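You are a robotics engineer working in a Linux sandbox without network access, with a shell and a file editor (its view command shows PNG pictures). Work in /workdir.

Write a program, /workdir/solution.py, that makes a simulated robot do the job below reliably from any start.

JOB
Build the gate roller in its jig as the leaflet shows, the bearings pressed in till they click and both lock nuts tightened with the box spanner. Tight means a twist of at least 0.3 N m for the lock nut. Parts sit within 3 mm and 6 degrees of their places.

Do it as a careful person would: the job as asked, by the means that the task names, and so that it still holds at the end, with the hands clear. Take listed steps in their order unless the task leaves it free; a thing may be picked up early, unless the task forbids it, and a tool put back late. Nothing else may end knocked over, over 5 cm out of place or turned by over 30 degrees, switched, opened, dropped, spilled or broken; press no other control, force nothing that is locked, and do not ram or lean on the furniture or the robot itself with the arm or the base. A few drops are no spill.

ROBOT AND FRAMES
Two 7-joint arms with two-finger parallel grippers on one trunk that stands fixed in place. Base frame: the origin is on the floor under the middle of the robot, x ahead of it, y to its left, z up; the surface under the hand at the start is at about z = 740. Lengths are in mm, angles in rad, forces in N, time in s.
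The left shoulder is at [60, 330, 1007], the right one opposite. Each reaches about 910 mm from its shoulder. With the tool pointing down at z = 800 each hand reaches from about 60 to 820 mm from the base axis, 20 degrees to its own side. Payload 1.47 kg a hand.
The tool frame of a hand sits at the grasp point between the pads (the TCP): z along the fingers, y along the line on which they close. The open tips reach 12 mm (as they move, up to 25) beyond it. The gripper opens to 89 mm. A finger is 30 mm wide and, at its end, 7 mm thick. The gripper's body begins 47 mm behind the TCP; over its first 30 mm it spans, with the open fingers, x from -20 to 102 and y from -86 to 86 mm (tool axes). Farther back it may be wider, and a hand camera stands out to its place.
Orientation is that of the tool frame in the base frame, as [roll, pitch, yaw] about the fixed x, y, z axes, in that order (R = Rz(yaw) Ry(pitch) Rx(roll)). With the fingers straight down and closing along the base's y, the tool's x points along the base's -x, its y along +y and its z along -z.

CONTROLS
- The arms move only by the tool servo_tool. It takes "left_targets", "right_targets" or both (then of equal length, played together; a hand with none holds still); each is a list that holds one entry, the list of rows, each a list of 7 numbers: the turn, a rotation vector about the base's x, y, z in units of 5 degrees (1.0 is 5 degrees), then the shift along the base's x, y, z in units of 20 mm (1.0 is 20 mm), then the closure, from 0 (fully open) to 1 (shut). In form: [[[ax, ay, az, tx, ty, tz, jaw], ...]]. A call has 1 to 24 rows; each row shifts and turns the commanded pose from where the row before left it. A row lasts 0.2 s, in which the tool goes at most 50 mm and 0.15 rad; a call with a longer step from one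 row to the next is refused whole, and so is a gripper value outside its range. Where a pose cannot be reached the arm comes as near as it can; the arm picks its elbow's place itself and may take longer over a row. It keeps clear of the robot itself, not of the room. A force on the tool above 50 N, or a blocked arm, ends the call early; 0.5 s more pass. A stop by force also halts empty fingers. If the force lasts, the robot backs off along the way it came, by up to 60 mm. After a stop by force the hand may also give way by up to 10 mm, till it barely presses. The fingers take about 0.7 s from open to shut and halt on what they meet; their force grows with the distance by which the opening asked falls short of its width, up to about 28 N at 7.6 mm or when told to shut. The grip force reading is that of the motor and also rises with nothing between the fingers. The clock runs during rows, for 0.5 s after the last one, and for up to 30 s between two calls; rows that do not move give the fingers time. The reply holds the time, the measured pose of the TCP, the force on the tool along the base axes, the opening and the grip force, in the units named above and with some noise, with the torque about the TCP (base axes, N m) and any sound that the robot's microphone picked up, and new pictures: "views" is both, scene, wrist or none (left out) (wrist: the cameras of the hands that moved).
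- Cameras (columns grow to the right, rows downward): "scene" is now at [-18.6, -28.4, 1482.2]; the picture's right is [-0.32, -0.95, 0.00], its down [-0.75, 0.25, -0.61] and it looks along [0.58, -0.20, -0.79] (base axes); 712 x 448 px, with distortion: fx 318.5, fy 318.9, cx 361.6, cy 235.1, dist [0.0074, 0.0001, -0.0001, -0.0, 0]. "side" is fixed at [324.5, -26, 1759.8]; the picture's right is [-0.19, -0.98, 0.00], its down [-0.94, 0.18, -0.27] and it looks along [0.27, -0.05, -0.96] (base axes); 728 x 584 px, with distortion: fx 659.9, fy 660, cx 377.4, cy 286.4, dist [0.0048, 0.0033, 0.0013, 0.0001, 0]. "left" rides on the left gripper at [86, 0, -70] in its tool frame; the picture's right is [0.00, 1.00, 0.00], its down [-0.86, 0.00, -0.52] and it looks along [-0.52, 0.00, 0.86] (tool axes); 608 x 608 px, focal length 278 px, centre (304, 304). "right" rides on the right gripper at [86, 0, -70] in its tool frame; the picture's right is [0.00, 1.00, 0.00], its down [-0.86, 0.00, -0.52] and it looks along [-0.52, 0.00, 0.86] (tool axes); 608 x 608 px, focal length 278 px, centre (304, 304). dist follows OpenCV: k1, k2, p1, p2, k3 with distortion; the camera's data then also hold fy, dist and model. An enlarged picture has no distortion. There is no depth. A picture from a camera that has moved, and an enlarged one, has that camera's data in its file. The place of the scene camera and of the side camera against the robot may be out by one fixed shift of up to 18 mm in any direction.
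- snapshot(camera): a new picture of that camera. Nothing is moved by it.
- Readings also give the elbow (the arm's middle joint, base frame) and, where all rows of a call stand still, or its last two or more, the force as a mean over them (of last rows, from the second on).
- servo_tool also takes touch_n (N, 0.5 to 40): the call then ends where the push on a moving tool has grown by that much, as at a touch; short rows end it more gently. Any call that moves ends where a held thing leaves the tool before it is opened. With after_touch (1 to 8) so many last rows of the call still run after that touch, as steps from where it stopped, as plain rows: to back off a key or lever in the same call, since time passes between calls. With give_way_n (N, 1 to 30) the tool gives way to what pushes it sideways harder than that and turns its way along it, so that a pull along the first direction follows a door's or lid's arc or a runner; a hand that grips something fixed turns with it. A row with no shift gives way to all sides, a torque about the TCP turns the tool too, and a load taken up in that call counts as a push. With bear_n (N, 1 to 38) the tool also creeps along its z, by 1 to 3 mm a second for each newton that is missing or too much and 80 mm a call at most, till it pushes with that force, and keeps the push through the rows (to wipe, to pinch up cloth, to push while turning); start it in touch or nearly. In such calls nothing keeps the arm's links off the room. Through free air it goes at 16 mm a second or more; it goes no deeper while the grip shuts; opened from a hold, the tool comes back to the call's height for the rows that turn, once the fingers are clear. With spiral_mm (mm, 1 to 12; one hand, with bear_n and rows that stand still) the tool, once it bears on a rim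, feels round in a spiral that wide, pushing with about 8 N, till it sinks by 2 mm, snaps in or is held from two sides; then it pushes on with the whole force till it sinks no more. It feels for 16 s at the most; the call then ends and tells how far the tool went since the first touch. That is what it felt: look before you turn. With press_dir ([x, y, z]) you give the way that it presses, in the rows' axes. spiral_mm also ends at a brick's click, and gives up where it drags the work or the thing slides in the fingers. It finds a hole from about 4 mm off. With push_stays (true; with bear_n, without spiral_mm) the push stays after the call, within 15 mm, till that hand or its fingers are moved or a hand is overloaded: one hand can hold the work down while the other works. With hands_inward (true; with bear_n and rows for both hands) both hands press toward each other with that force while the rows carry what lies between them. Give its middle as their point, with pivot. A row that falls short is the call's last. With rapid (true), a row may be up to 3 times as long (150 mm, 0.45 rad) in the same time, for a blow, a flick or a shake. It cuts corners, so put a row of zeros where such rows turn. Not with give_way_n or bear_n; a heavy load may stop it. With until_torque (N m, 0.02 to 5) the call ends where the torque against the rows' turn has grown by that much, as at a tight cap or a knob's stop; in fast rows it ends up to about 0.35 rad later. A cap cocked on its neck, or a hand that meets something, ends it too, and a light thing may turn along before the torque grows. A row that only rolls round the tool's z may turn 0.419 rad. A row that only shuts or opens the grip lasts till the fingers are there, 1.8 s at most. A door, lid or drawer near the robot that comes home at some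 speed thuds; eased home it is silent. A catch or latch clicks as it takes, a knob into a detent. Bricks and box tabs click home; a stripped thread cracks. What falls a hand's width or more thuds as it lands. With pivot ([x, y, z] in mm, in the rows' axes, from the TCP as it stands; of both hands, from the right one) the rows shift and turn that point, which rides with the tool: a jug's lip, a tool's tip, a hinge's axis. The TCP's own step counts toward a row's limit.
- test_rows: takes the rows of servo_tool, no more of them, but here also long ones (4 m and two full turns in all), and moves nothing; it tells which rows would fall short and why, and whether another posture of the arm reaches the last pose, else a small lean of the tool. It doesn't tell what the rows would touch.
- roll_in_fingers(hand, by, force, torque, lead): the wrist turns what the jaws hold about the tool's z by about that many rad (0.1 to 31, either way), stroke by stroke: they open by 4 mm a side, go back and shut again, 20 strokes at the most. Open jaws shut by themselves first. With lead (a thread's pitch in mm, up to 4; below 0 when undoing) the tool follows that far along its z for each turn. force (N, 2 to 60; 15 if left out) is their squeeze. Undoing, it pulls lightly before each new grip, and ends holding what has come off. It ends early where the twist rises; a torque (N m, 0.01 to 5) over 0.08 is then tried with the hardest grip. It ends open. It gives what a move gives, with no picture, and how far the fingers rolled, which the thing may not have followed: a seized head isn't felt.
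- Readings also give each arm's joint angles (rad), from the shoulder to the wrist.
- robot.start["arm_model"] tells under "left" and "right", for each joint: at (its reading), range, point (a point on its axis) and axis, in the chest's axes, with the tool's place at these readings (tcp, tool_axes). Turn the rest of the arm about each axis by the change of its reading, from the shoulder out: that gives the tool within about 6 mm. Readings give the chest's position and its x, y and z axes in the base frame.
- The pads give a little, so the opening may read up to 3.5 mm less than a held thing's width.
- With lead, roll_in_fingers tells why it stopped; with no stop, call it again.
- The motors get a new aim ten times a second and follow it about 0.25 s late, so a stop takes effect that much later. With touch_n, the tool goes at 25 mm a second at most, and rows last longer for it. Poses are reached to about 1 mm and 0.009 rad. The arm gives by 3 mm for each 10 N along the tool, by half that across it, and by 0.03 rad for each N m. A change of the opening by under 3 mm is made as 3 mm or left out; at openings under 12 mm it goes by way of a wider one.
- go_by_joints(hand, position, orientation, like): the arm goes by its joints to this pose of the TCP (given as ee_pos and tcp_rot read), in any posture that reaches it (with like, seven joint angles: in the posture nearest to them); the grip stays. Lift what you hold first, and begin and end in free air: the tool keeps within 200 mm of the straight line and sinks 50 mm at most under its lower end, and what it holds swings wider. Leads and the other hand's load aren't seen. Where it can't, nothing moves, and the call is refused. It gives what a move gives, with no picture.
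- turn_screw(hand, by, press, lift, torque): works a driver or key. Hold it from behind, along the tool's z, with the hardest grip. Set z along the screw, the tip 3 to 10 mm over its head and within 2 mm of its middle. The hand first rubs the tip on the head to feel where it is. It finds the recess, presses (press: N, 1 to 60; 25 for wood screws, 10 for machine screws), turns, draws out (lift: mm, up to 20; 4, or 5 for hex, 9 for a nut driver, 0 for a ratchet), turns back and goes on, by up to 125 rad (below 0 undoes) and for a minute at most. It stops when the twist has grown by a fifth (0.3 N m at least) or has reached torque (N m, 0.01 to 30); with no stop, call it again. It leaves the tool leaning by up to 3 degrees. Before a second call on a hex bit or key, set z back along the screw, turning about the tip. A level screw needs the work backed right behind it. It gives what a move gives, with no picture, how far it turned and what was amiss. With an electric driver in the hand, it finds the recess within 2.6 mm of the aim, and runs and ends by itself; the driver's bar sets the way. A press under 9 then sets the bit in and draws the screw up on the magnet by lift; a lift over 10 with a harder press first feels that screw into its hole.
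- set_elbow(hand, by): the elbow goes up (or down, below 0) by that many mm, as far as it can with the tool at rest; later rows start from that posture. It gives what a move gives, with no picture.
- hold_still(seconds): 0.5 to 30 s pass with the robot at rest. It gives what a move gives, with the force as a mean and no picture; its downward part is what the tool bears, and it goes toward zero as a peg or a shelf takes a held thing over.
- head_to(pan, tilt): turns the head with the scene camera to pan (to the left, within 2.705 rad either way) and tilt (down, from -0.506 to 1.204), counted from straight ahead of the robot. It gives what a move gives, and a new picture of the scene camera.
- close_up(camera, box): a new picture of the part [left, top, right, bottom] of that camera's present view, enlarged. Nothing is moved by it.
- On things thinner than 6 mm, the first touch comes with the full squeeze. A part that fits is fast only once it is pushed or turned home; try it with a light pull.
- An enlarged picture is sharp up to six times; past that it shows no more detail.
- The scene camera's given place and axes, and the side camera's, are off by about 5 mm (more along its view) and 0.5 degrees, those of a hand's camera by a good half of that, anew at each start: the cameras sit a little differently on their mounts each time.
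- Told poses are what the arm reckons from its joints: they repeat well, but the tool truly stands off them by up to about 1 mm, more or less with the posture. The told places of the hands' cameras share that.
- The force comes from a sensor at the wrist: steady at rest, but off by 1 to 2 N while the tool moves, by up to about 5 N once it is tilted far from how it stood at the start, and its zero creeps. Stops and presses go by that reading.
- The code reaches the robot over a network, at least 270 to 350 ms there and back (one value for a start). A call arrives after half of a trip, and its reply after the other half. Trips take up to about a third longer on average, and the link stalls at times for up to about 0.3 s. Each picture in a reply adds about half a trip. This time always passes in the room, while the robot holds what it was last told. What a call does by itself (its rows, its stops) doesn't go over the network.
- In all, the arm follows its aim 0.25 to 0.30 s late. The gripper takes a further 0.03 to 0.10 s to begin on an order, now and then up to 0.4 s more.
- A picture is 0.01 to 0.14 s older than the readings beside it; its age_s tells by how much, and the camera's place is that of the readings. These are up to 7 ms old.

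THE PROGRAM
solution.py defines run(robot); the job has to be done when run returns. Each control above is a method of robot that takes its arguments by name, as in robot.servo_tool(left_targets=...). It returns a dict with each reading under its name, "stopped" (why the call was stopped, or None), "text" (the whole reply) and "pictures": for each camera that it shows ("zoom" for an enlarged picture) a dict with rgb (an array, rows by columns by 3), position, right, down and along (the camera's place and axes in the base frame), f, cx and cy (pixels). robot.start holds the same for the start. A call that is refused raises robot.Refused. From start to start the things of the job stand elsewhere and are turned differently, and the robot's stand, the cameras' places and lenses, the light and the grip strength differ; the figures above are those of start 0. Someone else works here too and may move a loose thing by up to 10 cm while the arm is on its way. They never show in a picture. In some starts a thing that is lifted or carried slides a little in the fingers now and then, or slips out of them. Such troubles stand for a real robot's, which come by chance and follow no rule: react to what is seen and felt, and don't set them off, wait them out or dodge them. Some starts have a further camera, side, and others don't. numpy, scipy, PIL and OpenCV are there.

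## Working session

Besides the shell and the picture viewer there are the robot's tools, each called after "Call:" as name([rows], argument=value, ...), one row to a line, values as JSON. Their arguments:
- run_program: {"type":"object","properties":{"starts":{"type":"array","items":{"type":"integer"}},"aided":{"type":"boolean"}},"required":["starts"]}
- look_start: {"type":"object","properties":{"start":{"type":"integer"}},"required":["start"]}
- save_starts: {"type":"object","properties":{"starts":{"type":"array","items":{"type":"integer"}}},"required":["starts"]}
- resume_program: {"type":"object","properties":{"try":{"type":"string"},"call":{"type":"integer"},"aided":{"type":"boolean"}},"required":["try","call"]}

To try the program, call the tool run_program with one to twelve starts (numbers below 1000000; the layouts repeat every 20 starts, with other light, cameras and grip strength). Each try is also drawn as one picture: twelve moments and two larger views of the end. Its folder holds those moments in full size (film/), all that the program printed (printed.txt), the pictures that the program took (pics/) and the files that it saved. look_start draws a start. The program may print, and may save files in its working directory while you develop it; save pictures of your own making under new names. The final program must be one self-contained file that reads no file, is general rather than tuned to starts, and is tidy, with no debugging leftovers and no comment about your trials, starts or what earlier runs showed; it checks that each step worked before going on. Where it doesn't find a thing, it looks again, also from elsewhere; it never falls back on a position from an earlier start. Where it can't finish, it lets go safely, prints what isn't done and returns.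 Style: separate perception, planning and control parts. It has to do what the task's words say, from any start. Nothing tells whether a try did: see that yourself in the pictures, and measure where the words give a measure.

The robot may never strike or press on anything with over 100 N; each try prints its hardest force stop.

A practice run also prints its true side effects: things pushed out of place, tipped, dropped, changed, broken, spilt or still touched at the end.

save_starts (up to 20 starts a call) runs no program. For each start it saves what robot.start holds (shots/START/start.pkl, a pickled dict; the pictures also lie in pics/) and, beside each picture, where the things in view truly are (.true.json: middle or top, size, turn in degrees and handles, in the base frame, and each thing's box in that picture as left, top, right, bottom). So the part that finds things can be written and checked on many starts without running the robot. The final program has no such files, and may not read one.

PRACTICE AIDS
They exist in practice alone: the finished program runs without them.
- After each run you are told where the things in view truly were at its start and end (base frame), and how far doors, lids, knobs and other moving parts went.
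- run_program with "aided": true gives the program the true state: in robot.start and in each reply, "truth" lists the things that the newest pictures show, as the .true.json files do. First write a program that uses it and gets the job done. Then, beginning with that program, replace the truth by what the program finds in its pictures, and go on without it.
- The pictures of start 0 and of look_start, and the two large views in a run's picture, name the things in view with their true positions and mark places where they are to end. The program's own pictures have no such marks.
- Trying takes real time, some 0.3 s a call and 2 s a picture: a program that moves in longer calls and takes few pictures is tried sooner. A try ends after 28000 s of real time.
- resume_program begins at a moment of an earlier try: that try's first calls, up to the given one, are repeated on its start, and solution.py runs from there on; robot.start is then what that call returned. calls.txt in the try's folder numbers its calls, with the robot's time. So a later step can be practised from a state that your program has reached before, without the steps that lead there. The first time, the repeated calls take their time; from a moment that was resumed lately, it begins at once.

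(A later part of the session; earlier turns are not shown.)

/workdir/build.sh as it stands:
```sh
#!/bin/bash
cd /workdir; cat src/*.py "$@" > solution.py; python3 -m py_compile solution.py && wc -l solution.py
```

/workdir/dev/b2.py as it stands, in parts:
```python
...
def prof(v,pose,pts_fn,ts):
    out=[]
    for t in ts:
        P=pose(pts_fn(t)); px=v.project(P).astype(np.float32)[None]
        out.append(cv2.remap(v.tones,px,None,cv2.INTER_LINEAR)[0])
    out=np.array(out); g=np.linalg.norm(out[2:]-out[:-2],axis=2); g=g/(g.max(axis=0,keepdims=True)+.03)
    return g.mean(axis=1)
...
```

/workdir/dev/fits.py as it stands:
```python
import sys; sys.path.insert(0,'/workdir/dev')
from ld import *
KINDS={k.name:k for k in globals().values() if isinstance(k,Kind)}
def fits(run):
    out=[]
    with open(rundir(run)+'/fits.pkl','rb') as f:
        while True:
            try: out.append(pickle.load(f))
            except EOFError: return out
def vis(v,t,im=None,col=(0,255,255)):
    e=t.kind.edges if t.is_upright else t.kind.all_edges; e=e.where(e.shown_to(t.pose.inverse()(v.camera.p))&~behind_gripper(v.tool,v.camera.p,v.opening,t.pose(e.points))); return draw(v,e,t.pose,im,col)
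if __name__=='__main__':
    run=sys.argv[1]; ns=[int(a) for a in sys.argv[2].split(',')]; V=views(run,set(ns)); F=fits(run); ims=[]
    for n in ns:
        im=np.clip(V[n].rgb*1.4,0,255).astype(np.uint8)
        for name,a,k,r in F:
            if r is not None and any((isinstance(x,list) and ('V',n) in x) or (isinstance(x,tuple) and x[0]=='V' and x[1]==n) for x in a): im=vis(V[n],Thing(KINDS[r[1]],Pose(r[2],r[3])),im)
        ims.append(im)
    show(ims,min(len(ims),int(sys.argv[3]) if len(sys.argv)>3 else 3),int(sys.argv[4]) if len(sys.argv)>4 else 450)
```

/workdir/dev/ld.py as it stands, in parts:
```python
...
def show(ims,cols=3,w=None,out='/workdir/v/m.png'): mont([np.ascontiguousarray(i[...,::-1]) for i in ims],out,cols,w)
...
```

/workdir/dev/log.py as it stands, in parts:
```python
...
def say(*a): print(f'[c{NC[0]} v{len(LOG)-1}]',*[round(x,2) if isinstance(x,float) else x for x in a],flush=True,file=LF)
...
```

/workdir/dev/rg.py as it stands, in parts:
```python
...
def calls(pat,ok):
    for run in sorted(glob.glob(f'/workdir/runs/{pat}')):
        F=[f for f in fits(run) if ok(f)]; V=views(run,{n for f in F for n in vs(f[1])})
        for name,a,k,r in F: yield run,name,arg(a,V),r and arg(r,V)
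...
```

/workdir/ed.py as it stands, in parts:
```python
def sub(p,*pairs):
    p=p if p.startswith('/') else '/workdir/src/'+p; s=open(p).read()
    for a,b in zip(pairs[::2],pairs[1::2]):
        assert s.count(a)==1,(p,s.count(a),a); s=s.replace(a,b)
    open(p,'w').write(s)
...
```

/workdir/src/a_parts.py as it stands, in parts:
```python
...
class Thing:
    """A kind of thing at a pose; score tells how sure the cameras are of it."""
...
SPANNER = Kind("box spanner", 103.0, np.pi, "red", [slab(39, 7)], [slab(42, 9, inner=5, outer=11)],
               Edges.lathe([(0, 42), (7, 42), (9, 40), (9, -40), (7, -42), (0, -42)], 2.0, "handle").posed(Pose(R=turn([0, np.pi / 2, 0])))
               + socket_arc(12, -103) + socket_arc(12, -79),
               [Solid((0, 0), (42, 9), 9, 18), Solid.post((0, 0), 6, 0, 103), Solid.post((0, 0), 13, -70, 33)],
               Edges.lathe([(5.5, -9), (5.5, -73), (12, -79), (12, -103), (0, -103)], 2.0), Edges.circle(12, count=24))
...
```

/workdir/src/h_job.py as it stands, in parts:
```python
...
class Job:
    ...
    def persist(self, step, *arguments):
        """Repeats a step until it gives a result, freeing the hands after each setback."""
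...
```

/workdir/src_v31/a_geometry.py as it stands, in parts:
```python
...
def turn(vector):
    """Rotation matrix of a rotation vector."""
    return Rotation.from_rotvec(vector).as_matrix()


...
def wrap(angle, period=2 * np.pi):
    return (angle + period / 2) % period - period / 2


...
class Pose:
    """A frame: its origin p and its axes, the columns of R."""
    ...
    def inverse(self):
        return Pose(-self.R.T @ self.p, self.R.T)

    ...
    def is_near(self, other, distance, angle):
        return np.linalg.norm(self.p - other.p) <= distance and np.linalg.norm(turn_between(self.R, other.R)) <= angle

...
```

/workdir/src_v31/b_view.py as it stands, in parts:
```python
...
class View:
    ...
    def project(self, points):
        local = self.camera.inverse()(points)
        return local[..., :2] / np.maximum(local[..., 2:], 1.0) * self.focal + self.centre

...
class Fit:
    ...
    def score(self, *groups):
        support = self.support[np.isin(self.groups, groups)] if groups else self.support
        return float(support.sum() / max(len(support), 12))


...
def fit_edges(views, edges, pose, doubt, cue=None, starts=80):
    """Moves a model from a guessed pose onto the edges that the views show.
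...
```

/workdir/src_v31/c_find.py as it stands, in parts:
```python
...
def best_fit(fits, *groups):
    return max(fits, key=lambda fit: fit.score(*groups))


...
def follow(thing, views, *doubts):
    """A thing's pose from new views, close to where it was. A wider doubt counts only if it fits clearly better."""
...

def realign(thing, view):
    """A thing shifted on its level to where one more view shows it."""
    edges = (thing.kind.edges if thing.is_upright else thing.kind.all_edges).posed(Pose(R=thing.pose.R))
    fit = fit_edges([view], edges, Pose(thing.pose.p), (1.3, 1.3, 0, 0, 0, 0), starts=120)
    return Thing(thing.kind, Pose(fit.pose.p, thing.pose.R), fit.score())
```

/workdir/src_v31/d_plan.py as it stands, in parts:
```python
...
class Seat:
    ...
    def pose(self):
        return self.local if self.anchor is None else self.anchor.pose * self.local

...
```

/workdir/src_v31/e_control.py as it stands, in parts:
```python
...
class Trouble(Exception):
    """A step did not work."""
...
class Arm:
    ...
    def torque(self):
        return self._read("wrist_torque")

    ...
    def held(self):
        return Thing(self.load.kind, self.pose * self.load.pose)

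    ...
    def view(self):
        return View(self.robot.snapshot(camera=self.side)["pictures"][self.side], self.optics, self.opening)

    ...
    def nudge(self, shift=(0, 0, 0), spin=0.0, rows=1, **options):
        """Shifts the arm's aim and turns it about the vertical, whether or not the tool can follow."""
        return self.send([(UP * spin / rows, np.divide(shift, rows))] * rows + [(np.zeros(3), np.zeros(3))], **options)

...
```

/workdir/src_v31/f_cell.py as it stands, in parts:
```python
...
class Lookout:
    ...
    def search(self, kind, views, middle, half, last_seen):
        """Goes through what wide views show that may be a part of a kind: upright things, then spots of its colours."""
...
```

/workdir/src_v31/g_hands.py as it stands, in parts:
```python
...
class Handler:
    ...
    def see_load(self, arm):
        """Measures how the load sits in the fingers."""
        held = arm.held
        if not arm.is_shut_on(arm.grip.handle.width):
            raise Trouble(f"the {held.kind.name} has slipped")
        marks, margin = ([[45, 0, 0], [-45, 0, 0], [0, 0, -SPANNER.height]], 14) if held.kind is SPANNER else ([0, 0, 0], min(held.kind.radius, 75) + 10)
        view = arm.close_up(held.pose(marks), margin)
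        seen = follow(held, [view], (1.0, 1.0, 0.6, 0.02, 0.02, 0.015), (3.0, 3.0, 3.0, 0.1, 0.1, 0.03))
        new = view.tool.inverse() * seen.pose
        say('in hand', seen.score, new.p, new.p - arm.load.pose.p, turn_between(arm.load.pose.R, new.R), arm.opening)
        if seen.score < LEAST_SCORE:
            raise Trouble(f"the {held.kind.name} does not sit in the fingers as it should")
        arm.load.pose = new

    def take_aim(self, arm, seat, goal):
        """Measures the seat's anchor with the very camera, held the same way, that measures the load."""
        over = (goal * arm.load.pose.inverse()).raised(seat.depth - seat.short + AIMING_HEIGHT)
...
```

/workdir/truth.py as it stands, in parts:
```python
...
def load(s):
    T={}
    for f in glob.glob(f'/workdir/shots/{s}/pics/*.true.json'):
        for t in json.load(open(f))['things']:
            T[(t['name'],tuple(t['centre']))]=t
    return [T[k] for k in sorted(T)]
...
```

```bash
cd /workdir; grep -v "  > servo" runs/031_start243/log.txt | grep -B14 -A3 "SETBACK the spanner does not go" | cut -c1-160;  python3 - <<'EOF'
import glob,re
for f in sorted(glob.glob('runs/031_*/log.txt')):
    L=open(f).read().split('\n'); T=[]; sp=[]
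    for i,l in enumerate(L):
        if '] twist' in l and '] twist' not in L[i+1]: T.append(l.split()[3]+'/'+re.search(r' t(\d+\.\d)>',l)[1])
        if '] spiral' in l: sp.append((next((m.split('DONE')[1][-14:] for m in L[i:] if 'DONE' in m),''),l.split('spiral')[1].split(']')[0]))
    print(f[5:17],' '.join(T),sp)
EOF
grep "twist\|DONE tight" runs/031_start253/log.txt | cut -c1-100
```

```text
[c650 v137] slide [-0.42  0.56 12.22] 12.0 [0.7 0.2 0.2]
[c651 v137] spiral [ 2.18 -3.04 -0.28] [ 1.  -0.3 -0.3]
[c651 v137] slide [ 0.    0.   -0.28] 12.0 [ 1.  -0.3 -0.3]
[c656 v137] twist 0.01 <[646.6 -43.7 920.5] y-122.8 t1.2> 17.3 [1.7 0.8 1.8]
[c657 v137] twist 0.0 <[646.5 -44.2 920.5] y-124.8 t1.2> 17.3 [0.9 0.7 2.6]
[c658 v137] twist 0.01 <[646.7 -44.4 920.5] y-127.3 t1.5> 17.3 [0.9 0.8 2.6]
[c663 v138] nut <lock nut [642.21 -44.74 815.61] y10.0 t0.7 s0.92>
[c665 v139] in hand 0.55 [-0.08 -0.   12.68] [-0.17  0.03 -0.34] [ 0.01 -0.01  0.  ] 17.3
[c671 v139] slide [ 0.07 -0.73 12.08] 12.0 [ 0.5 -0.2  0.1]
[c672 v139] slide [ 0.57  0.27 11.88] 12.0 [ 0.4 -0.1  0.5]
[c673 v139] spiral [-1.13 -0.93 11.28] [ 2.5 -0.5  6.6]
[c674 v139] slide [ 1.1  -0.2  11.08] 12.0 [0.8 0.4 0. ]
[c675 v139] spiral [-2.8  -0.3   5.98] [-2.6 -2.7  7.6]
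[c676 v139] slide [1.5  0.   6.08] 12.0 [-3.9 -4.1 15. ]
[c676 v139] SETBACK the spanner does not go over the nut
[c677 v139] aside <[399.16  50.41 855.65] y48.3 t4.4> <box spanner [-0.08 -0.   12.68] y179.7 t175.6 s1.00>
[c679 v139] set [-0.16 -0.21  5.05]
[c687 v141] inspect <box spanner [399.79  49.79 848.05] y-131.5 t0.2 s1.00> <box spanner [388.34  55.83 843.58] y48.5 t0.1 s0.79>
031_start231 0.04/0.8 0.04/0.9 0.96/2.1 0.06/0.2 0.51/0.6 []
031_start241 0.03/0.3 0.05/0.9 0.92/1.0 0.06/1.2 0.03/0.7 0.51/0.7 [('e brass spacer', ' [-1.26  0.2  -0.  ')]
031_start242 0.03/1.0 0.05/1.3 0.83/1.1 0.06/1.6 0.05/2.1 0.52/1.7 []
031_start243 0.05/1.0 0.03/0.8 0.8/0.2 0.01/0.8 0.06/0.7 0.11/0.6 0.01/1.5 0.56/0.5 [('econd lock nut', ' [ 2.18 -3.04 -0.28'), ('econd lock nut', ' [-1.13 -0.93 11.28'), ('econd lock nut', ' [-2.8  -0.3   5.98')]
031_start244 0.06/0.4 0.05/0.7 0.86/2.6 0.06/2.8 0.53/5.9 []
031_start246 0.03/0.1 0.04/0.2 0.8/0.7 0.05/1.2 0.01/1.0 0.52/1.0 []
031_start247 0.01/0.4 0.06/0.7 0.92/0.6 0.07/1.3 0.5/1.9 []
031_start248 0.04/0.6 0.05/1.4 0.96/1.1 0.03/0.2 0.11/0.6 0.5/0.4 [('n the lock nut', ' [ 1.45  1.16 -0.88')]
031_start249 0.41/0.8 0.79/0.7 0.06/1.6 0.04/1.6 0.53/1.8 []
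031_start251 0.05/0.7 0.02/0.6 0.95/0.5 0.0/0.8 0.0/0.8 0.51/1.1 []
031_start252 0.05/0.3 0.05/0.5 0.85/0.6 0.01/0.8 0.06/0.5 0.52/0.5 [('e brass spacer', ' [-1.04 -2.42 -1.43')]
031_start253 0.06/0.7 0.05/0.7 0.04/0.9 0.91/1.6 0.04/0.1 0.01/1.1 0.11/1.4 0.52/0.6 []
[c516 v108] twist 0.07 <[641.7  -4.4 916.8] y-179.0 t0.6> 17.8 [ 1.4 -1.1 -2.9]
[c517 v108] twist 0.06 <[641.8  -4.3 916.9] y178.6 t0.6> 17.8 [ 1.3 -0.9 -3. ]
[c518 v108] twist 0.06 <[641.9  -4.2 916.9] y176.2 t0.7> 17.8 [ 1.3 -0.8 -3.2]
[c533 v110] twist 0.03 <[642.7  -4.3 916.6] y-178.3 t0.7> 17.8 [ 1.7 -1.2 -0.3]
[c534 v110] twist 0.03 <[642.8  -4.1 916.5] y179.4 t0.7> 17.8 [ 2.  -1.4 -1.9]
[c535 v110] twist 0.05 <[642.9  -3.6 916.8] y177.3 t0.7> 17.8 [ 1.5 -0.9 -2.4]
[c547 v112] twist -0.01 <[645.9  -5.8 916.5] y-62.3 t1.0> 17.8 [ 1.4 -1.2 -0.2]
[c548 v112] twist 0.25 <[645.8  -5.7 916.5] y-64.6 t1.0> 17.8 [ 0.8 -0.9 -0.3]
[c549 v112] twist 0.04 <[645.7  -5.7 916.4] y-66.9 t0.9> 17.8 [ 1.2 -1.1  0. ]
[c564 v114] twist 0.91 <[644.3  -1.1 917. ] y95.5 t1.6> 18.1 [ 1.6 -3.3 -2.6]
[c567 v114] DONE tighten the first lock nut
[c598 v119] twist 0.01 <[641.9 -93.3 916.7] y-127.3 t0.3> 17.8 [ 0.6  1.4 -1. ]
[c599 v119] twist 0.05 <[642.  -92.9 916.7] y-129.5 t0.3> 17.8 [ 0.4  1.1 -0.6]
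[c600 v119] twist 0.04 <[642.1 -93.2 916.7] y-131.6 t0.1> 17.8 [ 0.4  1.2 -0.7]
[c616 v121] twist 0.02 <[644.3 -94.  916.5] y-126.3 t1.6> 17.8 [ 1.4  0.8 -1.4]
[c617 v121] twist 0.03 <[644.  -93.5 916.5] y-128.5 t1.3> 17.8 [ 0.6 -0.2 -1.1]
[c618 v121] twist 0.01 <[643.9 -93.2 916.5] y-130.9 t1.1> 17.8 [ 1.4  0.9 -1.7]
[c634 v123] twist 0.11 <[641.7 -93.2 916.6] y24.6 t1.5> 17.8 [ 0.8  0.  -3. ]
[c635 v123] twist 0.1 <[641.9 -93.2 916.6] y22.1 t1.4> 17.8 [ 0.4 -0.2 -3.4]
[c636 v123] twist 0.11 <[642.  -93.3 916.4] y19.9 t1.4> 17.8 [ 0.7  0.2 -3.7]
[c647 v125] twist 0.0 <[643.3 -94.6 916.9] y134.0 t0.7> 17.8 [ 0.1  0.2 -2. ]
[c648 v125] twist 0.17 <[643.5 -94.7 916.9] y131.7 t0.6> 17.8 [-0.1 -0.1 -0.9]
[c649 v125] twist 0.17 <[643.6 -94.9 916.9] y129.2 t0.7> 17.8 [ 0.6  0.1 -2.9]
[c650 v125] twist 0.16 <[643.6 -94.9 916.9] y127.1 t0.6> 17.8 [ 0.2  0.  -3.4]
[c651 v125] twist 0.18 <[643.7 -94.9 916.9] y124.6 t0.5> 17.8 [ 0.1 -0.4 -3.6]
[c652 v125] twist 0.19 <[643.7 -95.  916.9] y122.6 t0.5> 17.8 [ 0.1 -0.2 -3.5]
[c653 v125] twist 0.22 <[643.8 -94.9 916.9] y120.3 t0.4> 17.8 [ 0.2 -0.3 -3.3]
[c654 v125] twist 0.22 <[643.8 -95.  916.8] y117.8 t0.5> 17.8 [ 0.5 -0.4 -3.7]
[c655 v125] twist 0.24 <[643.8 -95.  916.8] y115.6 t0.5> 17.8 [ 0.3 -0.3 -3.5]
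[c656 v125] twist 0.26 <[643.9 -94.7 916.8] y113.5 t0.5> 17.8 [ 0.6  0.2 -3.6]
[c657 v125] twist 0.29 <[643.6 -94.9 916.8] y111.2 t0.6> 17.8 [-0.1 -0.2 -3.6]
[c658 v125] twist 0.3 <[643.7 -95.  916.8] y109.1 t0.6> 17.8 [ 0.2 -0.4 -3.2]
[c659 v125] twist 0.37 <[643.7 -95.  916.8] y106.9 t0.4> 17.8 [ 0.1 -0.5 -3.2]
[c660 v125] twist 0.44 <[643.6 -94.8 916.8] y104.5 t0.6> 17.8 [-0.3 -0.1 -3.3]
[c661 v125] twist 0.43 <[643.7 -94.9 916.8] y102.1 t0.4> 17.8 [-0.2 -0.5 -3.4]
[c662 v125] twist 0.47 <[643.7 -95.  916.8] y100.0 t0.4> 17.8 [-0.4 -0.6 -3.5]
[c663 v125] twist 0.49 <[643.6 -95.  916.5] y97.7 t0.4> 17.8 [-0.2 -0.8 -3.3]
[c664 v125] twist 0.52 <[643.6 -94.6 916.5] y95.5 t0.6> 18.1 [-0.1 -1.2 -3.6]
[c666 v125] DONE tighten the second lock nut
```

```bash
cd /workdir; grep "in hand\|] nut\|DONE tight" runs/031_start243/log.txt | tail -24 | cut -c1-140; python3 dev/fits.py runs/031_start243 135,137,139 3 640
```

```text
[c355 v81] in hand 0.59 [-1.01  0.14 13.66] [-0.47 -0.04 -0.02] [ 0.01 -0.02 -0.  ] 58.1
[c423 v101] in hand 0.88 [ 0.14  0.06 16.28] [ 0.03 -0.4  -0.07] [-0. -0.  0.] 16.7
[c485 v113] in hand 0.9 [ 0.01  0.11 17.62] [ 0.12  0.37 -0.15] [ 0.    0.01 -0.  ] 16.7
[c523 v121] nut <lock nut [643.74  44.9  817.55] y41.1 t0.4 s0.92>
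[c525 v122] in hand 0.64 [-1.52  0.07  8.68] [-0.97  0.02 -0.  ] [-0.    0.01  0.01] 17.7
[c540 v123] nut <lock nut [643.85  44.9  816.73] y34.4 t0.3 s0.93>
[c542 v124] in hand 0.61 [-1.73  0.16  8.75] [-0.21  0.09  0.07] [ 0.  0. -0.] 17.7
[c561 v125] nut <lock nut [643.6   44.88 815.17] y35.8 t0.4 s0.89>
[c563 v126] in hand 0.66 [-0.54  0.08  8.68] [ 1.19 -0.08 -0.07] [-0.   -0.01 -0.  ] 17.7
[c572 v126] DONE tighten the first lock nut
[c592 v130] nut <lock nut [642.57 -44.96 817.24] y40.2 t0.1 s0.91>
[c594 v131] in hand 0.69 [ 0.36 -0.04  8.31] [-0.12  0.04 -0.46] [0.01 0.   0.  ] 17.7
[c611 v132] nut <lock nut [642.74 -44.85 816.56] y24.9 t0.2 s0.94>
[c613 v133] in hand 0.64 [ 0.31 -0.14  8.41] [-0.05 -0.1   0.1 ] [-0.   -0.01  0.  ] 17.7
[c628 v134] nut <lock nut [642.21 -44.69 816.17] y26.6 t0.5 s0.92>
[c630 v135] in hand 0.62 [ 0.26 -0.09  8.52] [-0.05  0.04  0.11] [ 0.   -0.01 -0.  ] 17.7
[c645 v136] nut <lock nut [642.35 -44.88 815.44] y10.2 t0.7 s0.93>
[c647 v137] in hand 0.53 [ 0.09 -0.03 13.03] [-0.17  0.07  4.51] [ 0.05 -0.   -0.  ] 17.7
[c663 v138] nut <lock nut [642.21 -44.74 815.61] y10.0 t0.7 s0.92>
[c665 v139] in hand 0.55 [-0.08 -0.   12.68] [-0.17  0.03 -0.34] [ 0.01 -0.01  0.  ] 17.3
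[c698 v143] nut <lock nut [642.52 -44.64 814.49] y10.3 t0.3 s0.93>
[c700 v144] in hand 0.64 [ 0.55 -0.04  7.67] [ 0.43 -0.36 -0.55] [-0.    0.   -0.01] 17.7
[c722 v144] DONE tighten the second lock nut
[c751 v151] in hand 0.59 [-1.19 -0.18  8.5 ] [-0.86  0.26 -0.02] [-0.    0.02 -0.  ] 17.7
```

View /workdir/v/m.png

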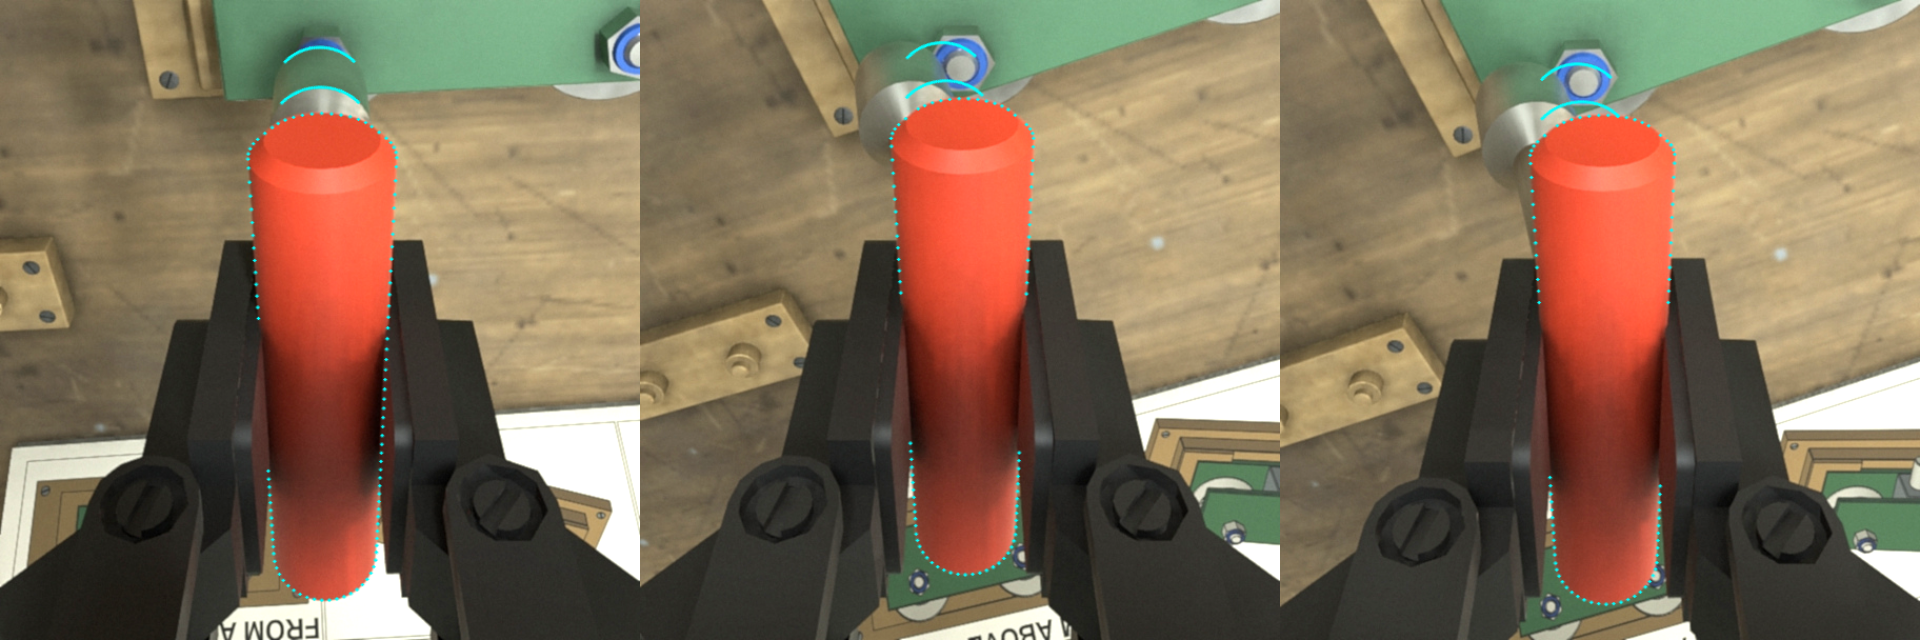

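```bash
cd /workdir && cat > /tmp/e.py <<'EOF'
import sys; sys.path.insert(0,'/workdir')
from ed import *
sub('c_find.py','''def realign(thing, view):''','''def find_roll(spanner, view):
    """A held spanner can roll about its round handle, and only its socket shows by how much."""
    fit = best_fit((fit_edges([view], SPANNER.edges, spanner.pose * Pose(R=turn([roll, 0, 0])), (0.3, 0.3, 0.3, 0.015, 0.012, 0.005),
                              starts=20) for roll in np.arange(-14, 15) * 0.03), "socket")
    return Thing(SPANNER, fit.pose, fit.score("socket"))


def realign(thing, view):''')
sub('g_hands.py','''        new = view.tool.inverse() * seen.pose
''','''        if held.kind is SPANNER:
            seen = find_roll(seen, view)
        new = view.tool.inverse() * seen.pose
''','''        arm.load.pose = new
''','''        arm.load.pose = new
        if not new.is_near(arm.grip.tool.inverse(), np.inf, 0.25):
            raise Trouble(f"the {held.kind.name} has turned in the fingers")
''')
EOF
python3 /tmp/e.py; cd dev; cat > b9.py <<'EOF'
from rg import *
out=[]; ims=[]
for run,name,a,r in calls('0[23][0189]_*',lambda f:f[3] and 'spanner' in f[3][1] and f[0]=='follow'):
    if int(run[-12:-9])<28: continue
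    v=a[1][0]; n=follow(*a); t=time.time(); m=find_roll(n,v); F=[0,0,-103]; d=v.tool.R.T@(m.pose(F)-n.pose(F)); out.append([m.score,*d,time.time()-t])
    if np.hypot(*d[:2])>1.5 or m.score<.45:
        print(run[-12:],v.n,round(m.score,2),d); im=vis(v,n,None,(255,0,255)); im=vis(v,m,im); c=v.project(m.pose([0,0,-85])).astype(int); x0,y0=np.clip(c-100,0,400); ims.append(im[y0:y0+200,x0:x0+200])
out=np.array(out); print(len(out),np.percentile(out,[0,5,50,95,100],axis=0)); show(ims[:15],5,380)
EOF
sed -i "s/calls('0\[23\]\[0189\]_\*'/calls(sys.argv[1]/" b9.py; OMP_NUM_THREADS=1 python3 b9.py '03[01]_*'
```

```text
031_start243 137 0.57 [  0.7  -10.87  -1.45]
031_start243 139 0.55 [  1.28 -14.06  -2.4 ]
154 [[  0.48  -0.41 -14.06  -2.4    0.42]
 [  0.55  -0.03  -0.07  -0.03   0.45]
 [  0.69   0.    -0.     0.01   0.51]
 [  0.89   0.03   0.08   0.04   0.57]
 [  0.94   1.28   0.12   0.15   0.6 ]]
```

View /workdir/v/m.png

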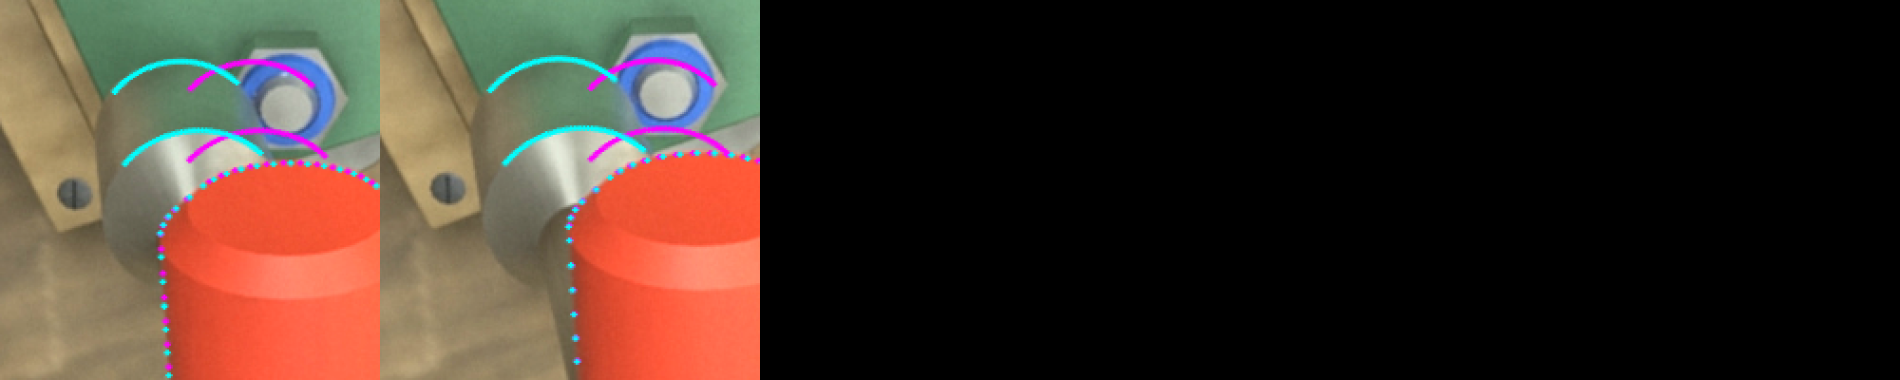

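```bash
cd /workdir && grep -ho "'heard': '[^']*'" runs/0[23]*/log.txt | sed 's/[0-9.]*//g' | sort | uniq -c | sort -rn | head; cat > dev/t1.py <<'EOF'


_tighten=Job.tighten; _back=Job.put_spanner_back; SEEN={}; PROBED=[]
def _t(self,seat,nut):
    SEEN[seat]=nut; return _tighten(self,seat,nut)
def _slow(self,arm,nut):
    un=arm.torque[2]; y0=arm.pose.yaw; prof=[]
    for i in range(25):
        arm.nudge(spin=-0.03); prof.append(f"{np.degrees(wrap(y0-arm.pose.yaw)):.0f}:{arm.torque[2]-un:.2f}")
        if arm.torque[2]-un>0.45: break
    say('PROBE',' '.join(prof))
    for _ in range(8):
        arm.nudge(spin=0.03)
        if arm.torque[2]-un<0.04: break
    return 1.0
def _b(self,seat):
    if not PROBED:
        PROBED.append(1); Job.stroke=_slow
        for s,n in list(SEEN.items()): self.persist(_tighten,self,s,n)
    return _back(self,seat)
Job.tighten=_t; Job.put_spanner_back=_b
EOF
./build.sh dev/log.py dev/t1.py; cd dev;  OMP_NUM_THREADS=1 python3 b9.py '028_start22[46]'
```

```text
     93 'heard': 'snap'
2286 solution.py
13 [[ 0.5  -0.18 -0.39  0.    0.4 ]
 [ 0.52 -0.11 -0.21  0.01  0.4 ]
 [ 0.63 -0.02 -0.    0.03  0.43]
 [ 0.84 -0.    0.04  0.1   0.46]
 [ 0.87  0.    0.04  0.15  0.49]]Traceback (most recent call last):
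  File "/workdir/dev/b9.py", line 8, in <module>
    out=np.array(out); print(len(out),np.percentile(out,[0,5,50,95,100],axis=0)); show(ims[:15],5,380)
                                                                                  ~~~~^^^^^^^^^^^^^^^^
  File "/workdir/dev/ld.py", line 20, in show
    def show(ims,cols=3,w=None,out='/workdir/v/m.png'): mont([np.ascontiguousarray(i[...,::-1]) for i in ims],out,cols,w)
                                                        ~~~~^^^^^^^^^^^^^^^^^^^^^^^^^^^^^^^^^^^^^^^^^^^^^^^^^^^^^^^^^^^^^
  File "/workdir/mont.py", line 5, in mont
    H=max(i.shape[0] for i in ims);W=max(i.shape[1] for i in ims)
ValueError: max() iterable argument is empty
```

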